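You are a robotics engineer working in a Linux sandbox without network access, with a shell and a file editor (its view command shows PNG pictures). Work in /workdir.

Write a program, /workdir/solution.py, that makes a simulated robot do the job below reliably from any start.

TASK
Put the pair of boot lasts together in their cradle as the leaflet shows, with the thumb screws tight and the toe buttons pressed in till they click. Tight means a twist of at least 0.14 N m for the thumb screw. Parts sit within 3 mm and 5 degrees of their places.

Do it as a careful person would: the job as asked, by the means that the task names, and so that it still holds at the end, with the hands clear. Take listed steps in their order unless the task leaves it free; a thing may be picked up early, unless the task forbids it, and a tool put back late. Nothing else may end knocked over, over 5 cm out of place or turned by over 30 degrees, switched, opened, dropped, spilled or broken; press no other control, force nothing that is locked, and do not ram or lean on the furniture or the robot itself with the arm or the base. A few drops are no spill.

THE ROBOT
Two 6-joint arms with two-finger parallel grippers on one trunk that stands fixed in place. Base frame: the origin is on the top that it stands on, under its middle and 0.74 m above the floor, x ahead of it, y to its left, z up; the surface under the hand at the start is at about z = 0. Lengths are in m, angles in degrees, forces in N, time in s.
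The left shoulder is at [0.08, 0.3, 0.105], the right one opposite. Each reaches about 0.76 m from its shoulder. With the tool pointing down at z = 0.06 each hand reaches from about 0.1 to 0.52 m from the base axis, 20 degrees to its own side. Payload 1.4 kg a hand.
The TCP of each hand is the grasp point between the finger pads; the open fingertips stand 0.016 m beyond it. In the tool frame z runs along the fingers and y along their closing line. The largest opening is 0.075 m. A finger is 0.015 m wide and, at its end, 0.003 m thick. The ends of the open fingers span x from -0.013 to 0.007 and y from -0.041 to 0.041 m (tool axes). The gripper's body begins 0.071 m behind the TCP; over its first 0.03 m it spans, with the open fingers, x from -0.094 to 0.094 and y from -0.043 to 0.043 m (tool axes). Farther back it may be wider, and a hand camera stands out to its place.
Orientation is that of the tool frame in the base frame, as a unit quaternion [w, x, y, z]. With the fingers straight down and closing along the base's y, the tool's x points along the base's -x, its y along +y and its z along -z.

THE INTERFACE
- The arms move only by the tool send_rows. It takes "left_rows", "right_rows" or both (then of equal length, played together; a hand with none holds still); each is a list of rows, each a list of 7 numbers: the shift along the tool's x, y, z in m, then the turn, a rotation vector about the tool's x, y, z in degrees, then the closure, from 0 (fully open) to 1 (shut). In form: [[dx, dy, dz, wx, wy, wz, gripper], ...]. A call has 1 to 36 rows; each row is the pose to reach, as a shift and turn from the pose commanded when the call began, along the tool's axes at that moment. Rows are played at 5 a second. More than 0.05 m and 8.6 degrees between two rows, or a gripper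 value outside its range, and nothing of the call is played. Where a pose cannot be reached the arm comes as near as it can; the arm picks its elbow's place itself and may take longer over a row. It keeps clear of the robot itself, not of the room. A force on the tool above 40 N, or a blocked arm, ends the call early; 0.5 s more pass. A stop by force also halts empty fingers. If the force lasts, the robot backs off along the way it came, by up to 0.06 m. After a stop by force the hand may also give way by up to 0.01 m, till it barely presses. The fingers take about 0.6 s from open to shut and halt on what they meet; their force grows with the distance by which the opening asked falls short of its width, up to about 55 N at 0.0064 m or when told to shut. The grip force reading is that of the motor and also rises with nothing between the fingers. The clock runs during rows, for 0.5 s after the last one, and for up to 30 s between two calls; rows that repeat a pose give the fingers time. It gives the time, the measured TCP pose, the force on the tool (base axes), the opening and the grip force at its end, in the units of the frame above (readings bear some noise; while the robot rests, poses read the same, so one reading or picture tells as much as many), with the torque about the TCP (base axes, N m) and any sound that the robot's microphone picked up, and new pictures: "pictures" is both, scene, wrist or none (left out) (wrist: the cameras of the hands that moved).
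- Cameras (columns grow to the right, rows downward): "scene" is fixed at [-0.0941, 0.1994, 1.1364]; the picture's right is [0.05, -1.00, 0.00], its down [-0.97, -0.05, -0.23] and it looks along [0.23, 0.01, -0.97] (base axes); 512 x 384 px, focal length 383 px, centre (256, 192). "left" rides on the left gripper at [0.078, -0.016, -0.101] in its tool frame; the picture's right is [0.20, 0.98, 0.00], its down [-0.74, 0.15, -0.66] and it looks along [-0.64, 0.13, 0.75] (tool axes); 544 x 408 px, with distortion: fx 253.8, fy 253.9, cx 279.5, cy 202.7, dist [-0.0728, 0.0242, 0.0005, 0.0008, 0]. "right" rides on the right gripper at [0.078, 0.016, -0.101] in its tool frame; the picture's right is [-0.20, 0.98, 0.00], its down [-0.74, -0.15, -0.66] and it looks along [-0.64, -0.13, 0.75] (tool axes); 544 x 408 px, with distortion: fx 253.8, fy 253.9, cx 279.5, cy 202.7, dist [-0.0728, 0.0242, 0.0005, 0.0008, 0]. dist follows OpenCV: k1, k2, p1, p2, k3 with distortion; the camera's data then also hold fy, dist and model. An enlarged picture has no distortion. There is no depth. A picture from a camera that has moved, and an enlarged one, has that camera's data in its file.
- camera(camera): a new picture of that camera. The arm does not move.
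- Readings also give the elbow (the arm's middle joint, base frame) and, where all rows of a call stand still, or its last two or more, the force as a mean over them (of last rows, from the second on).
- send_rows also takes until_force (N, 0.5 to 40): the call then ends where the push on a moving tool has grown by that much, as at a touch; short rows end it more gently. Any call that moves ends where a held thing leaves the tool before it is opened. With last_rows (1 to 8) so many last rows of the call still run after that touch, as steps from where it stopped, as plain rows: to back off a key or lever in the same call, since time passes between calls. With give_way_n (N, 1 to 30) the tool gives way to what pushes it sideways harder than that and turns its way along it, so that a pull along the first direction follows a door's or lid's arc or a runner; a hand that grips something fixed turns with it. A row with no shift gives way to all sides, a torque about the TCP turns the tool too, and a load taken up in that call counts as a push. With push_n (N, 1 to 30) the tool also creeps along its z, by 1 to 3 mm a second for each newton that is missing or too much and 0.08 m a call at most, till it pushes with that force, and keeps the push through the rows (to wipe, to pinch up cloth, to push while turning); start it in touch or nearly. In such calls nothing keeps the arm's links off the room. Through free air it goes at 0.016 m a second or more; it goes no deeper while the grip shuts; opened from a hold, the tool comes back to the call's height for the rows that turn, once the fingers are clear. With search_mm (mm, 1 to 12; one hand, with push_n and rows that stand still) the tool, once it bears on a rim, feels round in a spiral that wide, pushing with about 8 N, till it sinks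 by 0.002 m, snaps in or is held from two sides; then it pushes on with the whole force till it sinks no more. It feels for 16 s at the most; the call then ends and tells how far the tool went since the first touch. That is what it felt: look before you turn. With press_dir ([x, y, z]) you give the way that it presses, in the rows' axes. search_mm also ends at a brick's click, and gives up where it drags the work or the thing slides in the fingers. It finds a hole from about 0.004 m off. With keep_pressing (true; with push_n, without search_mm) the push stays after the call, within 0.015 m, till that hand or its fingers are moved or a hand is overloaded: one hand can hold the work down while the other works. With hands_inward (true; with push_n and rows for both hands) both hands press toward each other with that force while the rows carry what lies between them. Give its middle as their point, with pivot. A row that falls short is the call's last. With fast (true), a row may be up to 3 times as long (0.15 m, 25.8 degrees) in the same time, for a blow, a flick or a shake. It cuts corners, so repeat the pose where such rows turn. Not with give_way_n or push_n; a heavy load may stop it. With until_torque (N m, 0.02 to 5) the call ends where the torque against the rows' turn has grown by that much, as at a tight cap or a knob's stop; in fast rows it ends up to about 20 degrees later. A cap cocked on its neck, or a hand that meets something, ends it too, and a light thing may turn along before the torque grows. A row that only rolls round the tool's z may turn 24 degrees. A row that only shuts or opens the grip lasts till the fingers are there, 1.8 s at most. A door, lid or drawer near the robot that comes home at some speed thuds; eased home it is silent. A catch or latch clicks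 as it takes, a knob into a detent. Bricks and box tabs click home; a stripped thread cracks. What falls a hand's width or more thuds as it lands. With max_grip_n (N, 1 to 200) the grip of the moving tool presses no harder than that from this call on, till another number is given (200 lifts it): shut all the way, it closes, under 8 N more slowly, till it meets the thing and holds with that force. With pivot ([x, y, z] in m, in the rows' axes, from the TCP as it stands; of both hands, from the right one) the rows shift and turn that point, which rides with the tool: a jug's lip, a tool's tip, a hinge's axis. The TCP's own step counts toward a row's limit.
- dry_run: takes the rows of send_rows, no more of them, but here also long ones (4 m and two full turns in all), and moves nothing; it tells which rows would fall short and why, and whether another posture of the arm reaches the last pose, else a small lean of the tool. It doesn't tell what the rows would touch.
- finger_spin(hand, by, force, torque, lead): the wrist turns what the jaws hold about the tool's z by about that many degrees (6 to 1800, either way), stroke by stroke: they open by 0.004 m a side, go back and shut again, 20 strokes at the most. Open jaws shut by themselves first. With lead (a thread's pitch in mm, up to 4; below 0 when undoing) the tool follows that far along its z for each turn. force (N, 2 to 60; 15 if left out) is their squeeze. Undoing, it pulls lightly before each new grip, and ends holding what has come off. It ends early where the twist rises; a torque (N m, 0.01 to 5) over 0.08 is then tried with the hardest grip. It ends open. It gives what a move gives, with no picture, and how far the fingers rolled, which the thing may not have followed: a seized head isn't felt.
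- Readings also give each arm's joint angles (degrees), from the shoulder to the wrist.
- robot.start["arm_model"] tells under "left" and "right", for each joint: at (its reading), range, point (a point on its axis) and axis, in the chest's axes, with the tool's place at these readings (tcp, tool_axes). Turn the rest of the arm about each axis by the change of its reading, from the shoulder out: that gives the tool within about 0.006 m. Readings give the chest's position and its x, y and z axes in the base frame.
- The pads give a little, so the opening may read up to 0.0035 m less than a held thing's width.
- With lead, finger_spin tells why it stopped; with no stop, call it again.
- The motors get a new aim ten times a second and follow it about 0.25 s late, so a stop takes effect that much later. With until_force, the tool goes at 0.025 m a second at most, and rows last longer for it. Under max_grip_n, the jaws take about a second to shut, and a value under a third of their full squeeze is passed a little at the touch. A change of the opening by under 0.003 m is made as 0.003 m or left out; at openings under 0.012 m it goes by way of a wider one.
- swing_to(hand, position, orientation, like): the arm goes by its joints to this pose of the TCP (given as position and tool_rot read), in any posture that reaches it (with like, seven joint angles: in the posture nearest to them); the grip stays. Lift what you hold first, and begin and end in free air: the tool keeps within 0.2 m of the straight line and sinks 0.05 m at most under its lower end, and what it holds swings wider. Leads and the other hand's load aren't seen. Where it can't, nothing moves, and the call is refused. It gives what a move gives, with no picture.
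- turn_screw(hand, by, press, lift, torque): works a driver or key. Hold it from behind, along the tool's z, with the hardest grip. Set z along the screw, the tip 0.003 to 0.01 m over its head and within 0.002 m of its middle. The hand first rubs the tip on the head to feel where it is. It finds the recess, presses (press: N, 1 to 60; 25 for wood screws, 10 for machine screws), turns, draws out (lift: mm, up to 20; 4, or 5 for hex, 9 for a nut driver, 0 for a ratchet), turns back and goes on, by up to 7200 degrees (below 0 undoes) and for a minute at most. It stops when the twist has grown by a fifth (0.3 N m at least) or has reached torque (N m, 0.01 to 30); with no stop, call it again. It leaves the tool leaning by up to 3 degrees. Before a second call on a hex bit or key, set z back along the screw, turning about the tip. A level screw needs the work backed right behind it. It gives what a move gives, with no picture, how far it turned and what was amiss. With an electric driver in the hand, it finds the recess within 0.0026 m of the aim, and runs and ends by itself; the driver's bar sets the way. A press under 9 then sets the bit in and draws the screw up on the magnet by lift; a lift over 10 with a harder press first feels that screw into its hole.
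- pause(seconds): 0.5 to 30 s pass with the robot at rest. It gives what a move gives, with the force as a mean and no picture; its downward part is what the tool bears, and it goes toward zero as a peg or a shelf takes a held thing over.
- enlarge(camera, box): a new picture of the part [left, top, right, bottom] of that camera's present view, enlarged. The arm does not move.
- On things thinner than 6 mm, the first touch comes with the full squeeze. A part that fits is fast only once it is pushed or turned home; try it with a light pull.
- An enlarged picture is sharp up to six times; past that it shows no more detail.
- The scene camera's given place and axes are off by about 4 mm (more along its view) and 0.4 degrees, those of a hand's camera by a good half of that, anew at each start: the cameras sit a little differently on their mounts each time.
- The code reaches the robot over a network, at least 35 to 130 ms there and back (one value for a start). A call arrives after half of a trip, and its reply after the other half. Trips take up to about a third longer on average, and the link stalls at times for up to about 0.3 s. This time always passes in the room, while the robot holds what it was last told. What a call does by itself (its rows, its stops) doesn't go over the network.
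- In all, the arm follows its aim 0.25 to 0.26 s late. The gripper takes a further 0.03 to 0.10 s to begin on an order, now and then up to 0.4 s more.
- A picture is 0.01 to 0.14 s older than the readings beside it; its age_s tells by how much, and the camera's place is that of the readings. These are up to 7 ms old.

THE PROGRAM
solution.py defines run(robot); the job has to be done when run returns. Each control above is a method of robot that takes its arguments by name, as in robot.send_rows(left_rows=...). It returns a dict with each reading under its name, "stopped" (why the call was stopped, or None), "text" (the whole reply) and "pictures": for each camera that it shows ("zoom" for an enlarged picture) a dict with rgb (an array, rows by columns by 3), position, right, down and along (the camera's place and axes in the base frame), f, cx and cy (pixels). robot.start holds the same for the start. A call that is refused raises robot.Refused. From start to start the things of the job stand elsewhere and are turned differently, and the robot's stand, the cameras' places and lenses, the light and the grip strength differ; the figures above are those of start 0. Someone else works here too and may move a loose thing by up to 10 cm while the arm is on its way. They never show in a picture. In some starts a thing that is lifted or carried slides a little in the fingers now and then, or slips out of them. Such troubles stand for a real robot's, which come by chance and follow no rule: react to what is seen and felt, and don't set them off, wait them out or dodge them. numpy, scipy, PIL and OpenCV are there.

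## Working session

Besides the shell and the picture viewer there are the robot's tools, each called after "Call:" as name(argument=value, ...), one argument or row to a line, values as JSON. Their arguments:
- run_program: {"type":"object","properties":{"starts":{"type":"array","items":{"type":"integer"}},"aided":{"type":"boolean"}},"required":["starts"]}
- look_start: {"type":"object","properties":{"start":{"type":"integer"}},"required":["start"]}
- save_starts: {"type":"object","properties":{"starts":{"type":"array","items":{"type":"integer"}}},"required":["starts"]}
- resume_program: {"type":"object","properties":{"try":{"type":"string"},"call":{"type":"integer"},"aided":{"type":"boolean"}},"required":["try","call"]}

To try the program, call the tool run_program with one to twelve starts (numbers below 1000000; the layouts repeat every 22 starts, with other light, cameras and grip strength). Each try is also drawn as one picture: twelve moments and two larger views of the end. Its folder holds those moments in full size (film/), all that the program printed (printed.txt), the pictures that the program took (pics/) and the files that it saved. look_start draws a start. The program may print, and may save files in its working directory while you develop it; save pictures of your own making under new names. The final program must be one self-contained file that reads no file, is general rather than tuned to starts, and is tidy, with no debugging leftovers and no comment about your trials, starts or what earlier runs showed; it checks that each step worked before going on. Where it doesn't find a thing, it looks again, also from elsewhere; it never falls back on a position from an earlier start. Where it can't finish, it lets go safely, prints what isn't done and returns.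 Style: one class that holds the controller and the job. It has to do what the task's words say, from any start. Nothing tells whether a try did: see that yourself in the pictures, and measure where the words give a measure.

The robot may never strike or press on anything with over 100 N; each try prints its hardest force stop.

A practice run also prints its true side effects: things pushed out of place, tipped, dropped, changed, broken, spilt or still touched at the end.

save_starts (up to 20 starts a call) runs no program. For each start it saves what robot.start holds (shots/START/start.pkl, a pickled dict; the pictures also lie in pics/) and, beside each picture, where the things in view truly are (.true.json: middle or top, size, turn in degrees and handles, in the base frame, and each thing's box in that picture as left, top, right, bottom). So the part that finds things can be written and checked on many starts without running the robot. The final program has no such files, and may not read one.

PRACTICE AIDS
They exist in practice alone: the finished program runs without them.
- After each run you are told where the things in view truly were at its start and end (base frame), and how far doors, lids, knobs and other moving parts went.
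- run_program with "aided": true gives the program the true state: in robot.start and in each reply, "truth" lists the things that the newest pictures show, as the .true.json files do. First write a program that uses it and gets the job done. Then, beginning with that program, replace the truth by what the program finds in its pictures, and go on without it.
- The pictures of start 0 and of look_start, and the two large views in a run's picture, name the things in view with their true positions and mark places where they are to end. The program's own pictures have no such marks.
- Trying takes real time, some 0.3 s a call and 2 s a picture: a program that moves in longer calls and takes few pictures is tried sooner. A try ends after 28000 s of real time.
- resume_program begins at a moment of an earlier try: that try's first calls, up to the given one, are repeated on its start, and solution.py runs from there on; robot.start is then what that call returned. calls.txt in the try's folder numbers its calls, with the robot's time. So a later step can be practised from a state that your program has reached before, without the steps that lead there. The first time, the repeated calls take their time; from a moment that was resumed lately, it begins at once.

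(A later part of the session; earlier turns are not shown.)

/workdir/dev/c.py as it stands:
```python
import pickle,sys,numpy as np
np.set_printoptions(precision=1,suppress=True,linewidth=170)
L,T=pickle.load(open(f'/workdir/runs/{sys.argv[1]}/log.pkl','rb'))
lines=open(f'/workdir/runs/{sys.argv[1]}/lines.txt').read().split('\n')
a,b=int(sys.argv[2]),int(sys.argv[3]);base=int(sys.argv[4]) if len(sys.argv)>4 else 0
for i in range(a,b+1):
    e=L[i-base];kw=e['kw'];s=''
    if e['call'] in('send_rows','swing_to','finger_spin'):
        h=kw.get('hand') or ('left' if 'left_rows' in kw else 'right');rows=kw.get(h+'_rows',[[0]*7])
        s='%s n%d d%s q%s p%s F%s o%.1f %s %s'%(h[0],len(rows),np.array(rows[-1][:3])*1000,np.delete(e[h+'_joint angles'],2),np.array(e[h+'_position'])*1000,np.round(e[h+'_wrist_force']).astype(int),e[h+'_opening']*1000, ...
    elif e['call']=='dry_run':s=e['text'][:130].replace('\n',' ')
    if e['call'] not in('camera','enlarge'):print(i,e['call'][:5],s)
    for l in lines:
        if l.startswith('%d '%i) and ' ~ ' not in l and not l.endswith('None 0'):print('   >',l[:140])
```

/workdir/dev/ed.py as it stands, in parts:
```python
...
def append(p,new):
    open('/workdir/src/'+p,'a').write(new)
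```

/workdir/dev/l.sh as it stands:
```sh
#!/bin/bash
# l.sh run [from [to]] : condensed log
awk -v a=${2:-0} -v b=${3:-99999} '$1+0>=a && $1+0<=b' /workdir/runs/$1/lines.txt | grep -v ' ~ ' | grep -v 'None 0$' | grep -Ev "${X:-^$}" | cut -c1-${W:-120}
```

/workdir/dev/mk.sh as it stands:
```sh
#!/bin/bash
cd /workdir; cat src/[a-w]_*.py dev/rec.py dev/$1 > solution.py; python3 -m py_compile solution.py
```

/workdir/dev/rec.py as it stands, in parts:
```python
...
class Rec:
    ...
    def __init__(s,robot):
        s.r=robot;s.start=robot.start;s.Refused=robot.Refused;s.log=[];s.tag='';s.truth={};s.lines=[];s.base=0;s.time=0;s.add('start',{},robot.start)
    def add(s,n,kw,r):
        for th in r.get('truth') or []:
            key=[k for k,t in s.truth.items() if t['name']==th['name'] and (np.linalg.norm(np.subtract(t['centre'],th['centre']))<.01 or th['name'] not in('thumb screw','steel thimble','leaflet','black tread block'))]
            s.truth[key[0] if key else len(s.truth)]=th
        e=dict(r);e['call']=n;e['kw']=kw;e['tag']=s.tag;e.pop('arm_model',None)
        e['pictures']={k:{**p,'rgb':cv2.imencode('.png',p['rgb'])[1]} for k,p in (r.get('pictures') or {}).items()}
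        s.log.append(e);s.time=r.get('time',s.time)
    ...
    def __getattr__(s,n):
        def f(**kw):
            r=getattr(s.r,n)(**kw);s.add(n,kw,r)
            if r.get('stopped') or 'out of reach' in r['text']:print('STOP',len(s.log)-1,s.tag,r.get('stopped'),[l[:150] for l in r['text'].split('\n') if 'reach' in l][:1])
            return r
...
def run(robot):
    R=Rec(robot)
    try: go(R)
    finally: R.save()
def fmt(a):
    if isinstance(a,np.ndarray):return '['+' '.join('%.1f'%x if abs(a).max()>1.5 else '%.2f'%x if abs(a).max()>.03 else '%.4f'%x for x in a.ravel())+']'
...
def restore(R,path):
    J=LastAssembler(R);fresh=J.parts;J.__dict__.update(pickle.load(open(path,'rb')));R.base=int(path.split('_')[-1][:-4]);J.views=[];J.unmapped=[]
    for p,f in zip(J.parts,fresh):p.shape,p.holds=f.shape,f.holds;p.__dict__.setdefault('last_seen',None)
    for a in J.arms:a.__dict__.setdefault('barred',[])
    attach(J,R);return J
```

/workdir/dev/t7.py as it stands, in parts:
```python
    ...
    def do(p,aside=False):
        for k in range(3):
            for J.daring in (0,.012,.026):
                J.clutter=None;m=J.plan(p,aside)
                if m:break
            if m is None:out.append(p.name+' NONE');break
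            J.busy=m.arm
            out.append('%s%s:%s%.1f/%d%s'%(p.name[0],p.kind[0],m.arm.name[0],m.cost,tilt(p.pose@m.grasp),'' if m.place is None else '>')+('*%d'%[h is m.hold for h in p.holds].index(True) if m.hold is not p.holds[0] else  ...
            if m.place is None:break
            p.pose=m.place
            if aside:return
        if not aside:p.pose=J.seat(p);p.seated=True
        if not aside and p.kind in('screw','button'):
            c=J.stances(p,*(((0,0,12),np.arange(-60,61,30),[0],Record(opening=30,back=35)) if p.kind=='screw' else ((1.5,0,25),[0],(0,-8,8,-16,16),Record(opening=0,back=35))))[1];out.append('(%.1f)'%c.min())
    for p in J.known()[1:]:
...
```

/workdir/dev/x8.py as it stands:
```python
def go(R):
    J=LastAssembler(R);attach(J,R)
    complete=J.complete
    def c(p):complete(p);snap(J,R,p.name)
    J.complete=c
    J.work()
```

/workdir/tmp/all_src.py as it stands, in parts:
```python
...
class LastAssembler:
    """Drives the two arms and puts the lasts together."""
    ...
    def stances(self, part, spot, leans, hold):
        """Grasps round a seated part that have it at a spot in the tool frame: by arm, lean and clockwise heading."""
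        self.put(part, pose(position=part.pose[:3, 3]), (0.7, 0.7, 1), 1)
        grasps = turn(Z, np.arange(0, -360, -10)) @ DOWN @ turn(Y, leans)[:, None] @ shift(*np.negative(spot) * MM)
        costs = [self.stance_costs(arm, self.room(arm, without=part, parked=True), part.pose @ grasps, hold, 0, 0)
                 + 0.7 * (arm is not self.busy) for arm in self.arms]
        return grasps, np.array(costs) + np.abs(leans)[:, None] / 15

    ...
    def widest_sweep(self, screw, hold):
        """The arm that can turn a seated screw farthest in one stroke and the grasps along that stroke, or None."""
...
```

```bash
cd /workdir/dev; export OMP_NUM_THREADS=1 OPENBLAS_NUM_THREADS=1; python3 - <<'E'
s=open('t7.py').read()
i=s.index("            c=J.stances(");j=s.index("\n",i)
s=s[:i]+"""            if p.kind=='screw':w=J.widest_sweep(p,Record(opening=32,back=35));out.append('(%s)'%(w and len(w[1])))
            else:out.append('(%.1f)'%J.stances(p,(1.5,0,25),np.array([0,-8,8,-16,16,-24,24]),Record(opening=0,back=35))[1].min())"""+s[j:]
open('t7.py','w').write(s)
s=open('rec.py').read()
s=s.replace("            r=getattr(s.r,n)(**kw);s.add(n,kw,r)\n","            if s.time>s.limit:raise SystemExit('time limit')\n            r=getattr(s.r,n)(**kw);s.add(n,kw,r)\n").replace("s.base=0;","s.base=0;s.limit=1500;")
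s=s.replace("if r.get('stopped') or 'out of reach' in r['text']:print(","if (r.get('stopped') or 'out of reach' in r['text']) and 'until_torque' not in kw:s.stops=s.__dict__.get('stops',0)+1;s.stops<6 and print(")
s=s.replace("J=LastAssembler(R);fresh=J.parts;","J=LastAssembler(R);fresh=J.parts;")
s=s.replace("    try: go(R)\n    finally","    try: go(R)\n    except SystemExit as e:print(e)\n    finally")
open('rec.py','w').write(s)
E
grep -n "stops\|limit" rec.py | cut -c1-200; ./mk.sh x8.py; nohup nice python3 t7.py 'range(20)' > ../tmp/t7.txt 2>&1 &
```

```text
8:        s.r=robot;s.start=robot.start;s.Refused=robot.Refused;s.log=[];s.tag='';s.truth={};s.lines=[];s.base=0;s.limit=1500;s.time=0;s.add('start',{},robot.start)
20:            if s.time>s.limit:raise SystemExit('time limit')
22:            if (r.get('stopped') or 'out of reach' in r['text']) and 'until_torque' not in kw:s.stops=s.__dict__.get('stops',0)+1;s.stops<6 and print('STOP',len(s.log)-1,s.tag,r.get('stopped'),[l[:
```

Call:
run_program(
  starts=[0,2,5,17],
  aided=true,
)

```text
start 0: the program ran to its end; ended at 1244 s after 886 calls; force stops 0; side effects: none; picture: runs/027_start0/film.png
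truly, at the start (base frame, m): left forepart middle [0.074, 0.127, 0.031], turned -10.0 degrees; left heel part middle [0.362, 0.082, 0.049], turned -168.0 degrees; left instep block middle [0.532, -0.03, 0.024], turned -150.0 degrees; steel thimble middle [0.12, -0.083, 0.021], turned -118.0 degrees; right forepart middle [0.093, 0.451, 0.031], turned 162.0 degrees; right heel part middle [0.398, 0.465, 0.049], turned -177.0 degrees; right instep block middle [0.47, 0.619, 0.024], turned 145.0 degrees; steel thimble middle [0.295, 0.252, 0.026], turned 95.0 degrees; thumb screw middle [0.417, 0.2, 0.016], turned -149.0 degrees; thumb screw middle [0.24, 0.66, 0.008], turned 4.0 degrees; brass size insert middle [0.385, -0.235, 0.008], turned -90.0 degrees; thumb nut middle [0.468, -0.218, 0.027], turned 90.0 degrees; black tread block middle [0.301, -0.235, 0.01], turned -97.0 degrees; guide pin middle [0.468, -0.158, 0.027], turned 90.0 degrees; black tread block middle [0.386, -0.151, 0.01], turned -101.0 degrees; blue mould frame middle [0.418, -0.45, 0.016], turned -90.0 degrees
truly, at the end (base frame, m): left forepart middle [0.279, 0.221, 0.036], turned -180.0 degrees; left heel part middle [0.403, 0.217, 0.054], turned -180.0 degrees; left instep block middle [0.342, 0.219, 0.079], turned -180.0 degrees; steel thimble middle [0.434, 0.34, 0.09], turned -27.0 degrees; right forepart middle [0.278, 0.339, 0.036], turned 180.0 degrees; right heel part middle [0.402, 0.343, 0.054], turned -180.0 degrees; right instep block middle [0.341, 0.341, 0.079], turned 180.0 degrees; steel thimble middle [0.434, 0.221, 0.09], turned 153.0 degrees; thumb screw middle [0.231, 0.488, 0.033], turned 36.0 degrees; red toe button middle [0.251, 0.221, 0.041], turned -163.0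 degrees; thumb screw middle [0.37, 0.339, 0.082], turned 128.0 degrees; blue toe button middle [0.25, 0.339, 0.041], turned 175.0 degrees; leaflet middle [0.593, 0.272, 0.133], turned -92.0 degrees; thumb nut middle [0.468, -0.218, 0.027], turned 90.0 degrees; brass size insert middle [0.385, -0.235, 0.008], turned -90.0 degrees; orange tread block middle [0.296, -0.159, 0.01], turned -41.0 degrees
STOP 460  stopped in row 6 (left hand): the held thing left the tool; the commanded pose is now the measured one []
Not done: left screw (not in place)

start 2: the program ran to its end; ended at 1506 s after 1048 calls; force stops 0; side effects: none; picture: runs/027_start2/film.png
truly, at the start (base frame, m): left forepart middle [0.252, -0.02, 0.031], turned -177.0 degrees; left heel part middle [0.417, -0.014, 0.049], turned -177.0 degrees; left instep block middle [0.509, -0.109, 0.024], turned 177.0 degrees; steel thimble middle [0.156, 0.065, 0.021], turned 162.0 degrees; right forepart middle [0.221, 0.396, 0.031], turned 170.0 degrees; right heel part middle [0.417, 0.374, 0.049], turned 177.0 degrees; right instep block middle [0.523, 0.487, 0.024], turned -165.0 degrees; steel thimble middle [0.292, 0.124, 0.026], turned 80.0 degrees; thumb screw middle [0.106, -0.125, 0.007], turned -179.0 degrees; red toe button middle [0.25, -0.202, 0.007], turned 97.0 degrees; thumb screw middle [0.072, 0.174, 0.008], turned 28.0 degrees; blue toe button middle [0.339, 0.538, 0.007], turned -114.0 degrees; thumb nut middle [0.468, -0.318, 0.027], turned 90.0 degrees; brass size insert middle [0.385, -0.335, 0.008], turned -90.0 degrees; black tread block middle [0.386, -0.251, 0.01], turned -101.0 degrees; guide pin middle [0.468, -0.258, 0.027], turned 90.0 degrees
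truly, at the end (base frame, m): left forepart middle [0.279, 0.123, 0.036], turned 180.0 degrees; left heel part middle [0.403, 0.118, 0.054], turned 180.0 degrees; left instep block middle [0.342, 0.12, 0.079], turned 179.0 degrees; right forepart middle [0.277, 0.239, 0.036], turned 180.0 degrees; right heel part middle [0.401, 0.241, 0.054], turned 179.0 degrees; right instep block middle [0.34, 0.24, 0.079], turned 179.0 degrees; thumb screw middle [0.37, 0.122, 0.082], turned -60.0 degrees; red toe button middle [0.253, 0.124, 0.045], turned -108.0 degrees; guide pin middle [0.468, -0.258, 0.027], turned 90.0 degrees; black tread block middle [0.386, -0.251, 0.01], turned -101.0 degrees; thumb nut middle [0.468, -0.318, 0.027], turned 90.0 degrees; orange tread block middle [0.3, -0.25, 0.01], turned -43.0 degrees; brass size insert middle [0.385, -0.335, 0.008], turned -90.0 degrees; black tread block middle [0.301, -0.335, 0.01], turned -97.0 degrees; black tread block middle [0.21, -0.248, 0.01], turned -117.0 degrees; black tread block middle [0.215, -0.336, 0.01], turned -56.0 degrees
time limit

start 5: the program ran to its end; ended at 1501 s after 951 calls; force stops 0; side effects: none; picture: runs/027_start5/film.png
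truly, at the start (base frame, m): left forepart middle [0.081, 0.127, 0.031], turned -16.0 degrees; left heel part middle [0.354, 0.172, 0.049], turned -173.0 degrees; left instep block middle [0.363, -0.006, 0.024], turned -178.0 degrees; steel thimble middle [0.451, 0.024, 0.021], turned -115.0 degrees; right forepart middle [0.136, 0.527, 0.031], turned 41.0 degrees; right heel part middle [0.36, 0.506, 0.049], turned 165.0 degrees; right instep block middle [0.377, 0.649, 0.024], turned 179.0 degrees; steel thimble middle [0.249, 0.299, 0.026], turned -6.0 degrees; thumb screw middle [0.221, 0.201, 0.014], turned -52.0 degrees; red toe button middle [0.271, 0.261, 0.012], turned -97.0 degrees; thumb screw middle [0.495, 0.587, 0.008], turned -155.0 degrees; blue mould frame middle [0.368, -0.4, 0.016], turned -90.0 degrees; thumb nut middle [0.418, -0.168, 0.027], turned 90.0 degrees; brass size insert middle [0.335, -0.185, 0.008], turned -90.0 degrees; leaflet middle [0.547, -0.4, 0.133], turned -90.0 degrees; guide pin middle [0.418, -0.108, 0.027], turned 90.0 degrees
truly, at the end (base frame, m): left forepart middle [0.227, 0.273, 0.036], turned 180.0 degrees; left heel part middle [0.352, 0.268, 0.054], turned 180.0 degrees; left instep block middle [0.29, 0.27, 0.079], turned 180.0 degrees; steel thimble middle [0.382, 0.387, 0.09], turned -52.0 degrees; right forepart middle [0.227, 0.388, 0.036], turned 179.0 degrees; right heel part middle [0.351, 0.391, 0.054], turned 180.0 degrees; right instep block middle [0.29, 0.389, 0.079], turned 180.0 degrees; thumb screw middle [0.319, 0.387, 0.082], turned -151.0 degrees; red toe button middle [0.263, 0.112, 0.007], turned 119.0 degrees; black tread block middle [0.16, -0.098, 0.01], turned -117.0 degrees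; leaflet middle [0.547, 0.33, 0.133], turned -90.0 degrees; thumb nut middle [0.418, -0.168, 0.027], turned 90.0 degrees; leaflet middle [0.547, -0.4, 0.133], turned -90.0 degrees
STOP 48  stopped in row 6 (left hand): the held thing left the tool; the commanded pose is now the measured one []
STOP 161  None ["left hand out of reach, approached as far as the arm can: row 4 (row 4: the arm would meet the robot's body; short by 0.004 m and 1.0 degrees)"]
STOP 562  stopped in row 6 (left hand): the held thing left the tool; the commanded pose is now the measured one []
STOP 611  stopped in row 6 (left hand): the held thing left the tool; the commanded pose is now the measured one []
STOP 868  stopped in row 22 (left hand): the held thing left the tool; the commanded pose is now the measured one []
time limit

start 17: the program crashed; ended at 1184 s after 676 calls; force stops 0; side effects: none; picture: runs/027_start17/film.png
truly, at the start (base frame, m): left forepart middle [0.184, -0.116, 0.031], turned 71.0 degrees; left heel part middle [0.411, -0.105, 0.049], turned -179.0 degrees; left instep block middle [0.427, -0.194, 0.024], turned -176.0 degrees; steel thimble middle [0.092, 0.077, 0.021], turned 4.0 degrees; right forepart middle [0.244, 0.296, 0.031], turned 172.0 degrees; right heel part middle [0.417, 0.274, 0.049], turned 177.0 degrees; right instep block middle [0.531, 0.38, 0.024], turned -173.0 degrees; steel thimble middle [0.143, 0.188, 0.021], turned 81.0 degrees; thumb screw middle [0.068, -0.102, 0.007], turned 100.0 degrees; red toe button middle [0.521, -0.241, 0.007], turned 137.0 degrees; thumb screw middle [0.23, 0.47, 0.008], turned 41.0 degrees; blue toe button middle [0.122, 0.145, 0.007], turned 46.0 degrees; black tread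 block middle [0.386, -0.351, 0.01], turned -101.0 degrees; guide pin middle [0.468, -0.358, 0.027], turned 90.0 degrees; orange tread block middle [0.3, -0.35, 0.01], turned -43.0 degrees; thumb nut middle [0.468, -0.418, 0.027], turned 90.0 degrees
truly, at the end (base frame, m): left forepart middle [0.278, 0.023, 0.036], turned -180.0 degrees; left heel part middle [0.402, 0.019, 0.054], turned 180.0 degrees; left instep block middle [0.341, 0.021, 0.079], turned -179.0 degrees; steel thimble middle [0.092, 0.077, 0.021], turned 4.0 degrees; right forepart middle [0.277, 0.138, 0.036], turned 180.0 degrees; right heel part middle [0.401, 0.142, 0.054], turned -180.0 degrees; right instep block middle [0.34, 0.139, 0.079], turned -180.0 degrees; steel thimble middle [0.143, 0.188, 0.021], turned 81.0 degrees; thumb screw middle [0.37, 0.023, 0.082], turned 164.0 degrees; red toe button middle [0.521, -0.241, 0.007], turned 137.0 degrees; thumb screw middle [0.369, 0.138, 0.082], turned 94.0 degrees; blue toe button middle [0.122, 0.145, 0.007], turned 46.0 degrees; leaflet middle [0.6, 0.068, 0.133], turned -90.0 degrees; black tread block middle [0.386, -0.351, 0.01], turned -101.0 degrees; orange tread block middle [0.3, -0.35, 0.01], turned -43.0 degrees
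Traceback (most recent call last):
  File "solution.py", line 2378, in run
    try: go(R)
         ~~^^^
  File "solution.py", line 2407, in go
    J.work()
    ~~~~~~^^
  File "solution.py", line 2341, in work
    self.assemble()
    ~~~~~~~~~~~~~^^
  File "solution.py", line 2321, in assemble
    self.complete(part)
    ~~~~~~~~~~~~~^^^^^^
  File "solution.py", line 2405, in c
    def c(p):complete(p);snap(J,R,p.name)
             ~~~~~~~~^^^
  File "solution.py", line 2291, in complete
    part.done = {'screw': self.tighten, 'button': self.press}.get(part.kind, bool)(part)
                ~~~~~~~~~~~~~~~~~~~~~~~~~~~~~~~~~~~~~~~~~~~~~~~~~~~~~~~~~~~~~~~~~~^^^^^^
  File "solution.py", line 2172, in tighten
    tight = self.turn_down(arm, screw, grasps, hold)
  File "solution.py", line 2138, in turn_down
    if not self.swivel(arm, screw, grasps[first:here + 1][::-1], 0.2)['complete']:
           ~~~~~~~~~~~^^^^^^^^^^^^^^^^^^^^^^^^^^^^^^^^^^^^^^^^^^^^^^^
  File "solution.py", line 2130, in swivel
    return self.follow(arm, [postures], speed, 0 if options else 0.6, **options)
           ~~~~~~~~~~~^^^^^^^^^^^^^^^^^^^^^^^^^^^^^^^^^^^^^^^^^^^^^^^^^^^^^^^^^^
  File "solution.py", line 1250, in follow
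    last = rows[-1][-1]
           ~~~~~~~~^^^^
IndexError: index -1 is out of bounds for axis 0 with size 0
```

```bash
cd /workdir/dev; cat ../tmp/t7.txt; for s in 0 2 5 17; do echo start $s; grep -h " snap " ../runs/027_start$s/lines.txt | sed 's/ snap//' | tr '\n' ';' ; echo; done; X='aim|stage|in hand|closed' W=200 ./l.sh 027_start0 400 | head -70
```

```text
0 ls:l5.0/1> rt:l1.6/-7> lf:l2.0/-23 rf:l0.3/0 lh:l2.2/0 rh:l2.3/-7 li:l5.1/-30 ri:l3.8/0 ls:l1.5/-15 (23) rs:l7.7/-10>*1 rs:l1.3/-15 (23) lt:l0.3/-23 rt:l0.3/-23 72
1 lf:l7.8/0 rf:l1.5/-23 lh:l2.0/0 rh:l2.7/-23 li:l1.0/-15 ri:l1.3/-23 ls:l0.2/-18 (23) rs:l4.5/-32> rs:l1.5/-15 (23) lt:l0.3/-23 rt:l0.6/-23 rb:l4.4/30 (0.2) 22
2 rt:l1.8/-23> lf:l3.0/-30 rf:l0.5/-15 lh:l2.8/-23 rh:l2.2/-7 li:r2.5/-30 ri:l1.8/-15 ls:l1.6/-14 (23) rs:l5.7/-13 (23) lt:l0.4/-30 rt:l0.4/-23 lb:l3.7/-45 (0.2) rb:l5.4/-45 (0.2) 45
3 rt:r3.4/-53> lf:r3.4/-30 rf:l0.9/0 lh:l1.7/0 rh:l2.0/-7 li:l0.8/-15 ri:l5.0/-30 ls:l1.8/-14 (23) rs:l3.7/1> rs:l1.3/-15 (23) lt:l0.6/-23 rt:l0.3/-23 lb:r8.0/0> lb:r3.8/30 (0.9) 47
4 ls:r8.5/-8>*2 lf:r3.1/-15> lf:l1.0/0 rf:l9.4/0> rf:l0.3/-7 lh:l2.3/0 rh:l2.2/-7 li:l1.2/-23 ri:l3.9/-7 ls:l1.5/-15 (23) rs:l3.7/-9> rs:l1.3/-15 (23) lt:l0.3/-23 rt:l0.4/-30 lb:l3.8/-45 (0.2) right button NONE (0.2) 43
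5 ls:l5.1/-17> rt:l1.9/-30> lb:l7.3/-8> lf:l1.9/-23 rf:l3.3/15 lh:l2.0/-7 rh:l1.8/0 li:l0.7/-15 ri:l0.8/-7 ls:l2.0/-15 (23) rs:l1.5/-14 (23) lt:l0.3/-23 rt:l0.4/-30 lb:l33.4/0> lb:l33.4/0> lb:l33.4/0> (0.3) 83
6 lf:l0.4/-7 rf:l0.3/-7 lh:l2.2/-7 rh:l2.5/-15 li:l0.8/-7 ri:l4.1/-15 ls:l3.7/17> ls:l1.4/-15 (23) rs:l9.1/-47>*2 rs:l1.7/-15 (23) lt:l0.3/-23 rt:l0.7/-53 28
7 rs:r8.0/-39> lb:r7.5/-15> lf:r3.0/-30 rf:l1.0/-7 lh:l2.7/-15 rh:l2.0/-7 li:r1.7/-15 ri:l1.4/-7 ls:l1.5/-14 (23) rs:l2.4/-7 (23) lt:l0.4/-23 right thimble NONE lb:r4.8/30 (0.3) 41
8 ls:l5.4/3> lt:l1.9/-30> rb:l7.0/0> lf:l0.3/0 rf:l6.6/-38> rf:l0.4/0 lh:l2.3/0 rh:l1.9/0 li:l1.2/-23 ri:l1.2/-23 ls:l1.6/-15 (23) lt:l0.3/-23 rt:l2.6/-53 lb:r8.9/0> lb:l4.5/-45 (0.2) rb:l7.7/0> rb:l4.3/-45 (0.2) 74
9 rs:l7.0/13> lt:l1.9/-15> lb:r7.8/0> lf:r0.3/-7 rf:l10.0/0> rf:l0.3/-7 lh:r3.4/-23 rh:l3.0/-7 li:r1.5/-7 ri:l1.5/-15 ls:r2.4/-6 (18) rs:l2.2/-15 (23) lt:l0.5/-38 rt:l0.4/-30 lb:l3.7/-45 (0.3) rb:l4.1/30 (0.2) 72
10 ls:l6.3/-16> lf:l0.3/0 rf:l0.2/0 lh:l2.3/0 rh:l2.0/0 li:l1.1/-23 ri:l1.0/-15 ls:l1.7/-15 (23) rs:l8.1/32>*2 rs:l1.3/-15 (23) lt:l0.3/-23 rt:l0.6/-45 lb:r9.6/-38> lb:l4.6/30 (0.2) rb:l8.7/0> rb:l4.3/-45 (0.2) 48
11 lt:l1.6/-15> rb:l6.7/-8> lf:l3.0/-30 rf:l1.5/-23 lh:l2.3/0 rh:l2.1/-7 li:l1.2/-23 ri:l0.7/-15 ls:l1.6/-14 (23) rs:l4.7/-2> rs:l1.3/-15 (23) lt:l0.3/-23 rt:l0.3/-23 left button NONE (0.2) rb:l4.3/-45 (0.2) 75
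12 ls:l5.0/-2> rs:l4.8/-6> rt:l2.1/-7> rb:l7.0/8> lf:l0.2/-7 rf:l0.2/-7 lh:l4.7/0> lh:l2.2/0 rh:l4.2/-7> rh:l2.1/0 li:l0.8/-15 ri:l3.1/-45 ls:l1.5/-15 (23) rs:l1.3/-15 (23) lt:l0.3/-23 rt:l0.3/-23 lb:l3.8/-45 (0.2) rb:l4.3/-45 (0.2) 86
13 lb:l10.8/8>*1 lf:l1.8/-15 rf:l0.3/0 lh:l4.4/0> lh:l2.2/0 rh:l2.1/0 li:l1.2/-23 ri:l0.6/-7 ls:l1.9/-14 (23) rs:l8.8/17>*3 rs:l1.3/-15 (23) lt:l0.4/-23 rt:l0.5/-38 lb:l3.8/-45 (0.2) rb:l11.6/-3>*3 rb:l4.3/-45 (0.2) 50
14 lt:l1.7/-15> lb:l6.8/0> rb:l7.0/0> lf:r2.1/-23 rf:l0.9/-7 lh:l2.6/-15 rh:l2.2/-7 li:l1.3/-23 ri:l0.8/-15 ls:l5.7/-44 (23) lt:l0.4/-30 lb:l3.8/30 (0.2) rb:l4.3/30 (0.2) 58
15 rs:l4.8/1> lf:l0.2/0 rf:l10.2/0> rf:l0.3/-7 lh:l2.1/-7 rh:l2.5/0 li:l0.8/-15 ls:r4.8/1> ls:l2.6/-15 (23) rs:l1.4/-15 (23) lt:l0.4/-30 rt:l0.9/23 lb:l33.5/-8> lb:l33.4/0> lb:l33.4/0> (0.3) 56
16 ls:l4.7/-2> lf:l0.3/0 rf:l0.4/0 lh:l2.1/0 rh:l2.5/0 li:l0.7/-15 ls:l1.4/-15 (23) lt:l0.3/-23 rt:l1.8/-53 rb:l10.9/-37>*2 rb:l3.6/-45 (0.2) 24
17 lf:l0.8/-15 rf:l1.5/-23 lh:l3.5/-23 rh:l2.4/-15 li:r1.8/-7 ri:l1.5/-15 ls:l5.4/-6> ls:l1.9/-22 (17) rs:l10.2/-40>*2 rs:l2.0/-15 (23) lt:l0.4/-30 rt:l0.6/-23 lb:r4.4/-45 (0.2) rb:l5.2/-38 (0.2) 32
18 lf:l0.2/-7 rf:l8.5/0> rf:l0.3/0 lh:l2.2/-7 rh:l2.5/-15 li:l0.7/-15 ls:l4.5/-28 (23) rs:l4.7/-46> rs:l1.6/-15 (23) lt:l0.3/-23 lb:l33.8/-15> lb:l33.7/-15> lb:l33.7/-15> (0.2) 30
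19 ls:l5.5/1> rb:l7.3/0> lf:l0.9/-15 rf:l0.4/-7 lh:l3.3/-30 rh:l2.4/-15 li:r1.9/-15 ri:l1.4/-7 ls:l1.9/-15 (17) lt:l0.4/-30 rt:l0.6/-45 lb:r5.8/23 (0.2) rb:l4.7/-38 (0.2) 40
start 0
153 left fore t 226;205 right fore t 277;235 left heel t 314;280 right heel t 363;379 left instep t 490;445 right instep t 560;518 left screw t 689;644 right screw t 940;680 left thimble t 980;710 right thimble t 1008;777 pushed 14 [265.5 222.5 65.7] (0.3 -0.9 16.8);783 left button t 1081;830 pushed 14 [265.5 341.5 65.6] (1.9 -0.2 15.3);836 right button t 1140;878 left screw t 1220;
start 2
84 left fore t 124;111 right fore t 159;243 left heel t 314;271 right heel t 348;315 left instep t 406;348 right instep t 448;581 left screw t 786;717 right screw t 1044;763 left thimble t 1088;799 right thimble t 1124;
start 5
155 left fore t 258;206 right fore t 362;234 left heel t 399;262 right heel t 434;292 left instep t 471;323 right instep t 509;446 left screw t 749;551 right screw t 964;599 left thimble t 1021;652 right thimble t 1074;
start 17
131 left fore t 207;160 right fore t 248;195 left heel t 300;227 right heel t 347;350 left instep t 610;384 right instep t 654;520 left screw t 908;
413 seated? right instep [1.4 3.4 3.3 3.4 0.2 -1.5]
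415 seated? right instep [2.9 2.3 3.0 2.8 0.4 -2.1]
415 move right instep (left 0.6 True 72 0)
445 seated? right instep [1.9 0.4 1.3 0.8 -1.0 -0.5]
445 snap right instep t 560
445 DONE right instep
445 move left screw (left 1.4 True 34 0)
461 slipped left screw [0.24 0.49 0.06]
465 left screw [0.24 0.48 0.01] 0.47 2
482 left screw [0.24 0.49 0.01] 0.8 2
494 move left screw None
506 move left screw None
518 move left screw None
518 snap left screw t 689
518 FAILED left screw
518 move right screw (left 7.8 False 27.5 0)
542 move right screw (left 1.4 True 34 0)
576 seated? right screw [0.1 0.1 3.7 0.2 0.1 0.1]
576 over right screw left 23
593 stroke False 0 22 0.0211 (None (-0.03 -0.04 0.03) (0.6 1.1 0.3)) [0.26 -0.49 -1.47] 4.23
599 stroke False 220 22 0.0206 (None (-0.06 -0.14 0.01) (-1 0 1.1)) [-0.4 -1.7 -1.6] 3.51
605 stroke False 440 22 0.0207 (None (-0.07 0.03 0.02) (0.8 1 -0.3)) [-0.2 -1.8 -1.2] 2.85
609 stroke False 660 22 0.0211 (None (0.01 0 0.01) (0.7 1.1 -0.5)) [-0.52 -1.27 -1.01] 2.24
614 stroke False 880 22 0.0206 (None (0.02 0.12 0.04) (1.9 -0.5 1.6)) [-0.7 -2.1 -1.2] 1.63
618 stroke False 1100 22 0.0206 (None (-0.06 0.06 0) (1.4 0 0.9)) [-0.46 -1.28 -1.33] 1.02
623 stroke False 1320 13 0.0211 (stopped in row 18 (left hand): the torque grew by the amount asked; the commanded pose is now the measured one (-0.08 0.03 -0.03) (-0.3 0.1 0.2)) [0.95 -0.35 -0.39] 0.
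633 stroke 1 1450 1 0.0201 (stopped in row 7 (left hand): the torque grew by the amount asked; the commanded pose is now the measured one (0 -0.02 -0.05) (-0.5 0.2 -0.3)) [0.3 1.7 -0.6] 0.384
640 stroke 2 1480 0 0.0202 (stopped in row 4 (left hand): the torque grew by the amount asked; the commanded pose is now the measured one (0.02 -0.14 -0.02) (-0.2 -1.2 0)) [0.25 0.71 -0.50] 0.555
644 proud right screw [0.5 -0.2 1.6]
644 snap right screw t 940
644 DONE right screw
644 move left thimble (left 0.4 True 33 0)
680 seated? left thimble [0.04 0.03 -0.62 -0.07 1.49 0.03]
680 snap left thimble t 980
680 DONE left thimble
680 move right thimble (left 0.3 True 33 0)
710 seated? right thimble [0.0 0.1 0.2 -0.2 1.9 0.0]
710 snap right thimble t 1008
710 DONE right thimble
710 move left button (left 7.8 False 24 0)
734 move left button (left 3.9 True 24 0)
765 lean [6.9 0.3 2.5 3.4 0.2 1.5 1.9 2.8 1.5 2.1 -0.2 3.6 2.7]
767 seated? left button [-0.26 -0.10 0.28 0.07 -0.74 -0.15]
767 over left button left 0.28
777 pushed 14 snap [265.5 222.5 65.7] (0.3 -0.9 16.8)
781 lean [7.5 2.6 -1.0 -0.1 -0.3 -0.4 1.4 1.5 0.8 3.5 2.5 4.6 0.1]
783 seated? left button [0.19 -0.18 -0.04 -0.31 -0.05 -0.04]
783 snap left button t 1081
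783 DONE left button
783 move right button (left 4.4 True 24 0)
817 lean [9.5 3.6 0.4 0.5 0.9 -0.5 1.6 1.2 2.3 2.3 1.9 1.7 1.2]
819 seated? right button [-0.79 -0.09 0.09 0.14 -0.57 -0.06]
819 over right button left 0.285
830 pushed 14 snap [265.5 341.5 65.6] (1.9 -0.2 15.3)
834 lean [8.9 6.3 6.2 4.5 3.7 0.7 2.1 2.6 0.1 2.1 2.3 4.3 3.8]
836 seated? right button [0.21 0.04 -0.17 0.12 -0.18 -0.04]
836 snap right button t 1140
836 DONE right button
854 move left screw None
866 move left screw None
878 move left screw None
878 snap left screw t 1220
878 FAILED left screw
```

```bash
cd /workdir/dev; grep -h "slipped" ../runs/02[1-7]*/lines.txt | wc -l; grep "slipped" ../runs/02[1-7]*/lines.txt | sed 's/..\/runs\///;s/lines.txt//'; for a in "027_start5 46 48" "027_start5 560 562" "027_start5 609 611" "027_start5 863 868" "027_start0 458 461"; do python3 c.py $a | cut -c1-190; echo; done
```

```text
7
025_start6/:165 slipped right fore [0.25 0.45 0.06]
025_start6/:480 slipped left screw [0.30 0.75 0.06]
027_start0/:461 slipped left screw [0.24 0.49 0.06]
027_start5/:49 slipped right screw [0.24 0.18 0.06]
027_start5/:563 slipped left thimble [0.38 0.09 0.08]
027_start5/:612 slipped right thimble [0.45 0.03 0.08]
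027_start5/:869 slipped left button [0.21 0.12 0.05]
46 send_ l n2 d[-1.9 -0.9  2.7] q[ 32.8 -14.4 140.6  38.1  84.3 -15.1] p[235.  181.   21.1] F[0 1 1] o34.1  
47 send_ l n3 d[0. 0. 0.] q[ 33.  -14.4 140.6  38.1  84.4 -15. ] p[234.8 180.8  21. ] F[ 0  1 -1] o20.5  
   > 47 closed right screw 0.0205 [-0.0012 -0.0004 -0.0003 -0.0013 -0.0037 0.0008]
48 send_ l n6 d[-13.4   0.7 -46.7] q[ 32.5 -18.1 132.1  50.1  84.3 -15.3] p[235.8 182.3  68.2] F[-1  0 -2] o0.0 stopped in row 6 (left hand): the held thing left the tool; the comman 

560 send_ l n5 d[ 0.4 -2.6 20.7] q[ 32.5  15.2 106.3  35.4  84.  -10.4] p[378.6  85.4  45.2] F[0 0 0] o32.2  
561 send_ l n3 d[0. 0. 0.] q[ 32.5  15.2 106.3  35.2  84.  -10.4] p[379.1  85.4  45.1] F[0 0 1] o19.5  
   > 561 closed left thimble 0.0195 [0.0001 0.0005 0.0007 0.0003 -0.0038 -0.0038]
562 send_ l n6 d[-21.5   2.  -46.8] q[ 32.1  13.4  98.1  45.7  83.9 -10.6] p[380.6  87.5  89.9] F[ 0  1 -1] o0.0 stopped in row 6 (left hand): the held thing left the tool; the comman 

609 send_ l n2 d[ 3.6 -3.1  0. ] q[34.8 34.6 77.7 43.8 87.  -2.7] p[447.8  23.   47.2] F[ 1 -1  0] o32.5  
610 send_ l n3 d[0. 0. 0.] q[34.7 34.6 77.7 43.8 87.  -2.8] p[447.8  23.1  47.2] F[0 0 1] o18.9  
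   > 610 closed right thimble 0.0189 [0.0003 0.0007 -0.0006 0.0008 0.0022 0.0025]
611 send_ l n6 d[-20.8   3.1 -44.4] q[34.4 34.  68.6 53.7 86.9 -2.9] p[449.3  24.9  91.8] F[-1  0 -1] o0.0 stopped in row 6 (left hand): the held thing left the tool; the comman 

863 send_ l n3 d[0. 0. 0.] q[ 40.3   1.  127.8  51.2  89.3  72.8] p[214.4 111.5  22.3] F[ 0 -1 -1] o12.7  
   > 863 closed left button 0.0127 [0.0004 -0.0001 -0.0004 0.0004 0.0024 -0.0018]
864 send_ l n6 d[ -2.4  -1.  -48. ] q[ 39.9  -2.7 120.2  62.2  89.3  72.5] p[216.1 111.9  68.9] F[ 0  1 -1] o12.7  
   > 866 in hand [0.55 -0.00 -0.55 -0.06 -0.91 -0.10]
867 dry_r every row is in reach
868 send_ l n24 d[4.6 3.2 3. ] q[ 58.8  -3.8 120.9  62.1  88.1 -66.1] p[210.5 118.4  68.3] F[1 2 0] o0.0 stopped in row 22 (left hand): the held thing left the tool; the comma 

   > 458 in hand [-0.35 0.12 -0.12 -1.07 1.04 0.18]
459 dry_r every row is in reach
460 send_ l n36 d[ 249.   163.2 -181.6] q[-41.5   0.6 115.1  66.1 111.3  68.9] p[229.5 479.7  73.8] F[1 1 1] o0.0 stopped in row 6 (left hand): the held thing left the tool; the comman 
461 swing l n1 d[0 0 0] q[-41.6   0.5 115.2  65.9 111.1  68.7] p[229.9 480.   73.6] F[2 1 1] o0.0  
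   > 461 slipped left screw [0.24 0.49 0.06]
```

View /workdir/runs/027_start0/film.png

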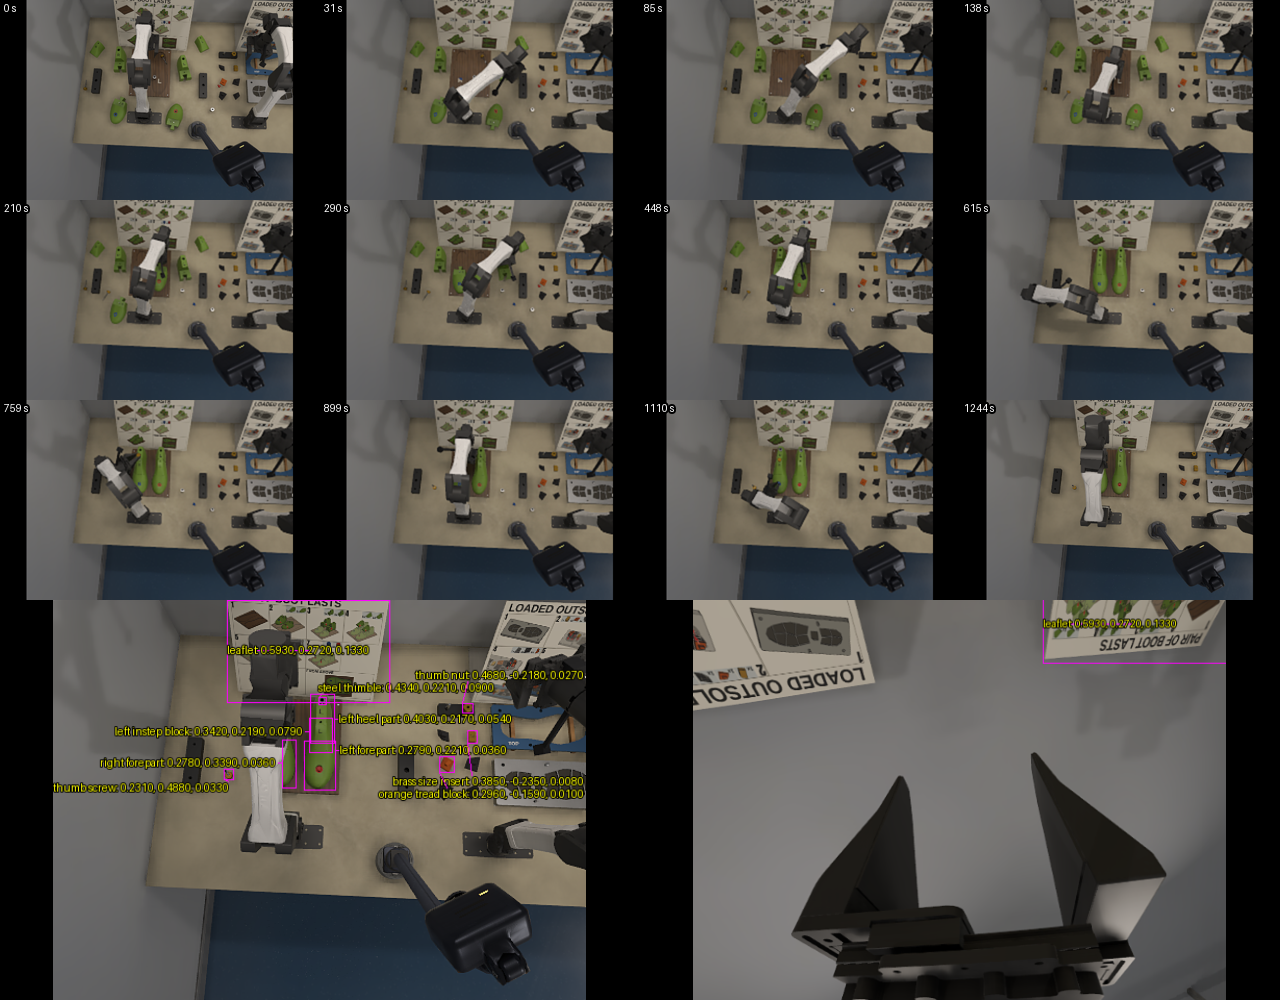

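```bash
cd /workdir/dev; X='snap|DONE' W=130 ./l.sh 027_start2 111 243 | cut -c1-110; echo; X='aim|stage|in hand|closed|snap|DONE' W=260 ./l.sh 027_start2 348 1100 | sed 's/stopped in row//;s/(left hand): the torque grew by the amount asked; the commanded pose is now the measured one/TQ/' | cut -c1-140
```

```text
111 seated? right fore [-0.17 0.88 0.05 -0.10 0.01 -0.00]
111 move left heel (left 2.8 True 75 0)
119 closed left heel 0.0585 [-0.0007 0.0007 0.0003 -0.0005 0.0028 0.0017]
121 in hand [-0.8 -0.1 1.8 -0.1 0.5 -0.2]
124 aim left heel True 12.2 (cc lh rh rf li)
128 aim left heel True 0.6 (cc lh rh rf li)
129 aim left heel True 0.6 (cc lh rh rf li)
131 stage (-2.5 0 42) [-0.4 0.2 41.4 0.0 -0.2 -0.1]
132 stage (-0.5 0 28) [-0.9 -0.1 30.3 -0.0 0.3 0.3]
133 stage (0 0 11) [-0.4 0.8 14.5 0.1 0.3 -0.1]
135 aim left heel True 1.6 (cc lh rh rf li)
139 aim left heel True 0.3 (cc lh rh rf li)
141 stage (-2.5 0 42) [-2.5 -0.7 45.4 0.0 0.2 0.3]
142 stage (-0.5 0 28) [-1.5 0.7 30.0 0.0 0.5 0.0]
143 stage (0 0 11) [-1.5 -0.1 13.3 -0.1 0.4 -0.1]
144 stage (0 0 -2) [-1.6 0.6 4.0 0.2 0.4 -0.3]
146 aim left heel True 5.9 (cc lh rh rf li)
149 aim left heel True 0.9 (cc lh rh rf li)
153 stage (-2.5 0 42) [-3.9 1.4 47.6 0.1 -0.9 -0.1]
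155 aim left heel True 5.5 (cc lh rh rf li)
159 aim left heel True 3.2 (cc lh rh rf li)
164 stage (-2.5 0 42) [-3.3 -0.8 45.3 -0.0 -0.2 -0.0]
165 stage (-0.5 0 28) [-8.9 -0.3 36.9 0.2 1.7 0.3]
167 aim left heel True 12.8 (cc lh rh rf li)
171 aim left heel True 1.9 (cc lh rh li)
176 stage (-2.5 0 42) [-1.8 -1.0 44.5 -0.1 -0.7 -0.0]
177 stage (-0.5 0 28) [-5.2 -0.8 33.2 0.1 1.6 0.4]
179 aim left heel True 14.5 (cc lh rh li)
183 aim left heel True 3.4 (cc lh rh li)
188 stage (-2.5 0 42) [-4.5 3.1 47.0 0.4 -1.6 0.0]
190 aim left heel True 2.1 (cc lh rh li)
194 aim left heel True 1.9 (cc lh rh li)
199 stage (-2.5 0 42) [-6.0 3.2 47.7 0.6 -0.9 0.0]
210 move left heel (left 3.3 True 75 0)
218 closed left heel 0.0585 [-0.0009 0.0001 0.0017 -0.0016 0.0032 0.0008]
220 in hand [0.1 -0.0 1.5 0.0 0.1 0.0]
223 aim left heel True 14.1 (cc lh rh rf li)
227 aim left heel True 1.5 (cc lh rh li)
231 aim left heel True 1 (cc lh rh li)
236 stage (-2.5 0 42) [0.4 -1.4 38.5 -0.5 -1.3 0.3]
237 stage (-0.5 0 28) [0.8 -0.1 27.5 -0.2 -0.4 -0.2]
238 stage (0 0 11) [0.2 -0.5 11.0 0.1 0.0 0.0]
239 stage (0 0 -2) [0.47 -0.39 0.05 0.08 0.02 -0.04]
243 seated? left heel [0.71 -0.76 -0.45 0.03 -0.04 -0.09]
243 move right heel (left 2.3 True 75 0)

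348 seated? right instep [2.1 0.2 1.1 0.7 -1.6 -0.0]
350 move left screw (right 1.8 True 34 0)
355 left screw [0.11 -0.15 0.01] 0.79 3
356 move left screw (right 1.6 True 34 0)
474 move left screw (right 1.8 True 34 0)
509 seated? left screw [-0.3 0.2 4.4 -0.3 -0.2 0.2]
511 over left screw left 23
529 stroke False 0 22 0.021 (None (-0.1 0.04 0) (1 1 1.2)) [0.38 -0.30 -0.60] 3.78
535 stroke False 220 22 0.0205 (None (-0.03 -0.01 0.07) (-2.6 0.7 -0.6)) [-1.28 0.18 -0.57] 3.21
544 stroke False 440 22 0.0208 (None (0.02 0.03 -0.03) (0.3 -0.5 0.4)) [0.69 1.17 -0.63] 2.59
550 stroke False 660 22 0.021 (None (-0.07 -0.15 0.01) (-1.6 0.4 1.2)) [-1.5 -1.2 -2.0] 1.98
554 stroke False 880 22 0.0205 (None (-0.07 -0.05 0.03) (-0.9 -0.4 0.4)) [-0.87 -0.95 -1.00] 1.37
558 stroke False 1100 22 0.0205 (None (-0.09 -0.05 -0.01) (1.1 -1.5 0)) [-2.8 -1.9 -1.0] 0.758
563 stroke False 1320 14 0.0205 ( 19 TQ (-0.05 0.08 -0.02) (-1.2 1.5 0)) [1.4 -3.5 -0.3] 0.147
570 stroke 1 1460 1 0.0203 ( 7 TQ (0.01 -0.02 0.02) (-0.6 0.6 -0.3)) [-0.52 -0.40 0.30] 0.0291
577 stroke 2 1490 0 0.0205 ( 4 TQ (-0.12 -0.01 -0.02) (1.4 -0.3 1.2)) [-0.45 -0.48 0.66] -0.294
581 proud left screw [0.01 -0.41 0.53]
581 move right screw (left 4 True 34 0)
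582 barred left [85.8 -11.2 138.3 71.5 96.8 110.2] 35 1 15.2 row 36: the arm would meet the robot's body; short by 0.011 m and 4.0 
582 move right screw (left 4.9 True 34 0)
583 barred left [78.2 -13.8 140.5 69.2 91.9 102.7] 35 1 12.9 row 36: the arm would meet the robot's body; short by 0.013 m and 0.0 
583 move right screw (left 5.6 True 34 0)
584 barred left [111.8 -15.3 142.5 57.3 93.5 -40.6] 35 1 7.89 row 36: the arm would meet the robot's body; short by 0.007 m and 0.0 
584 move right screw (left 4.7 False 34 0)
585 barred left [98.1 -31.1 140.9 65.1 82.3 -54.1] 32 4 8.08 row 33: the arm would meet the robot's body; short by 0.012 m and 1.0 
585 move right screw (left 5.5 False 34 0)
610 move right screw (left 1.8 True 34 0)
643 seated? right screw [0.2 0.1 3.5 0.1 0.3 0.1]
643 over right screw left 23
662 stroke False 0 22 0.021 (None (0 -0.1 0.01) (-0.1 0.5 0.8)) [0.6 0.9 -1.5] 3.87
671 stroke False 220 22 0.021 (None (0.01 0.16 0.04) (1.2 0.3 1.2)) [0.53 0.61 0.83] 3.28
680 stroke False 440 22 0.0205 (None (-0.09 -0.19 0.01) (-0.1 0.5 2.3)) [-0.3 -0.0 -1.6] 2.75
685 stroke False 660 22 0.0205 (None (0 0 0.06) (1.4 0.6 0.9)) [0.13 0.52 0.53] 2.14
690 stroke False 880 22 0.021 (None (-0.01 0.05 0.01) (-0.6 0.7 0.5)) [-1.02 -0.80 -0.43] 1.53
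694 stroke False 1100 22 0.0205 (None (0.03 0.11 0.04) (0.8 -0.2 1.5)) [-1.02 -1.14 -0.59] 0.921
699 stroke False 1320 13 0.0205 ( 18 TQ (-0.08 0.05 -0.07) (-1 1.7 -0.7)) [2.4 -1.7 -0.0] 0.31
706 stroke 1 1450 1 0.0203 ( 8 TQ (-0.08 -0.01 0.02) (-0.6 -0.4 0.9)) [1.3 1.5 -0.2] 0.17
713 stroke 2 1480 0 0.0205 ( 3 TQ (-0.09 -0.16 -0.01) (-2.6 -0.4 -0.1)) [-0.23 0.65 -0.27] 0.344
717 proud right screw [0.20 -0.37 1.20]
717 move left thimble (left 0.4 True 33 0)
763 seated? left thimble [0.0 0.0 -0.3 0.3 1.7 -0.1]
763 move right thimble (left 0.3 True 33 0)
799 seated? right thimble [0.0 0.0 0.4 0.2 2.0 0.1]
801 move left button (right 4.1 True 24 0)
806 left button [0.24 -0.20 0.01] 0.8 7
807 move left button (right 4.3 True 24 0)
843 feel
844 pushed 8 None [243.2 128.1 55.5] (-6.8 0.2 9.4)
857 feel
858 pushed 8 None [240.3 130.9 56.7] (-2.6 -3.1 9.5)
877 lean [-2.9 0.3 -0.7 -3.4 -3.9 -3.3 -2.5 -2.0 -2.8 -2.3 -3.4 -2.7 -0.5]
879 seated? left button [4.9 -1.3 2.3 1.1 44.8 0.3]
882 lean [2.2 5.0 0.7 1.8 1.1 0.6 0.6 -1.3 -2.0 -0.7 -1.2 -1.1 3.7]
884 seated? left button [4.8 -1.2 3.2 0.5 41.9 -0.1]
884 move left button (right 2.6 True 24 0)
```

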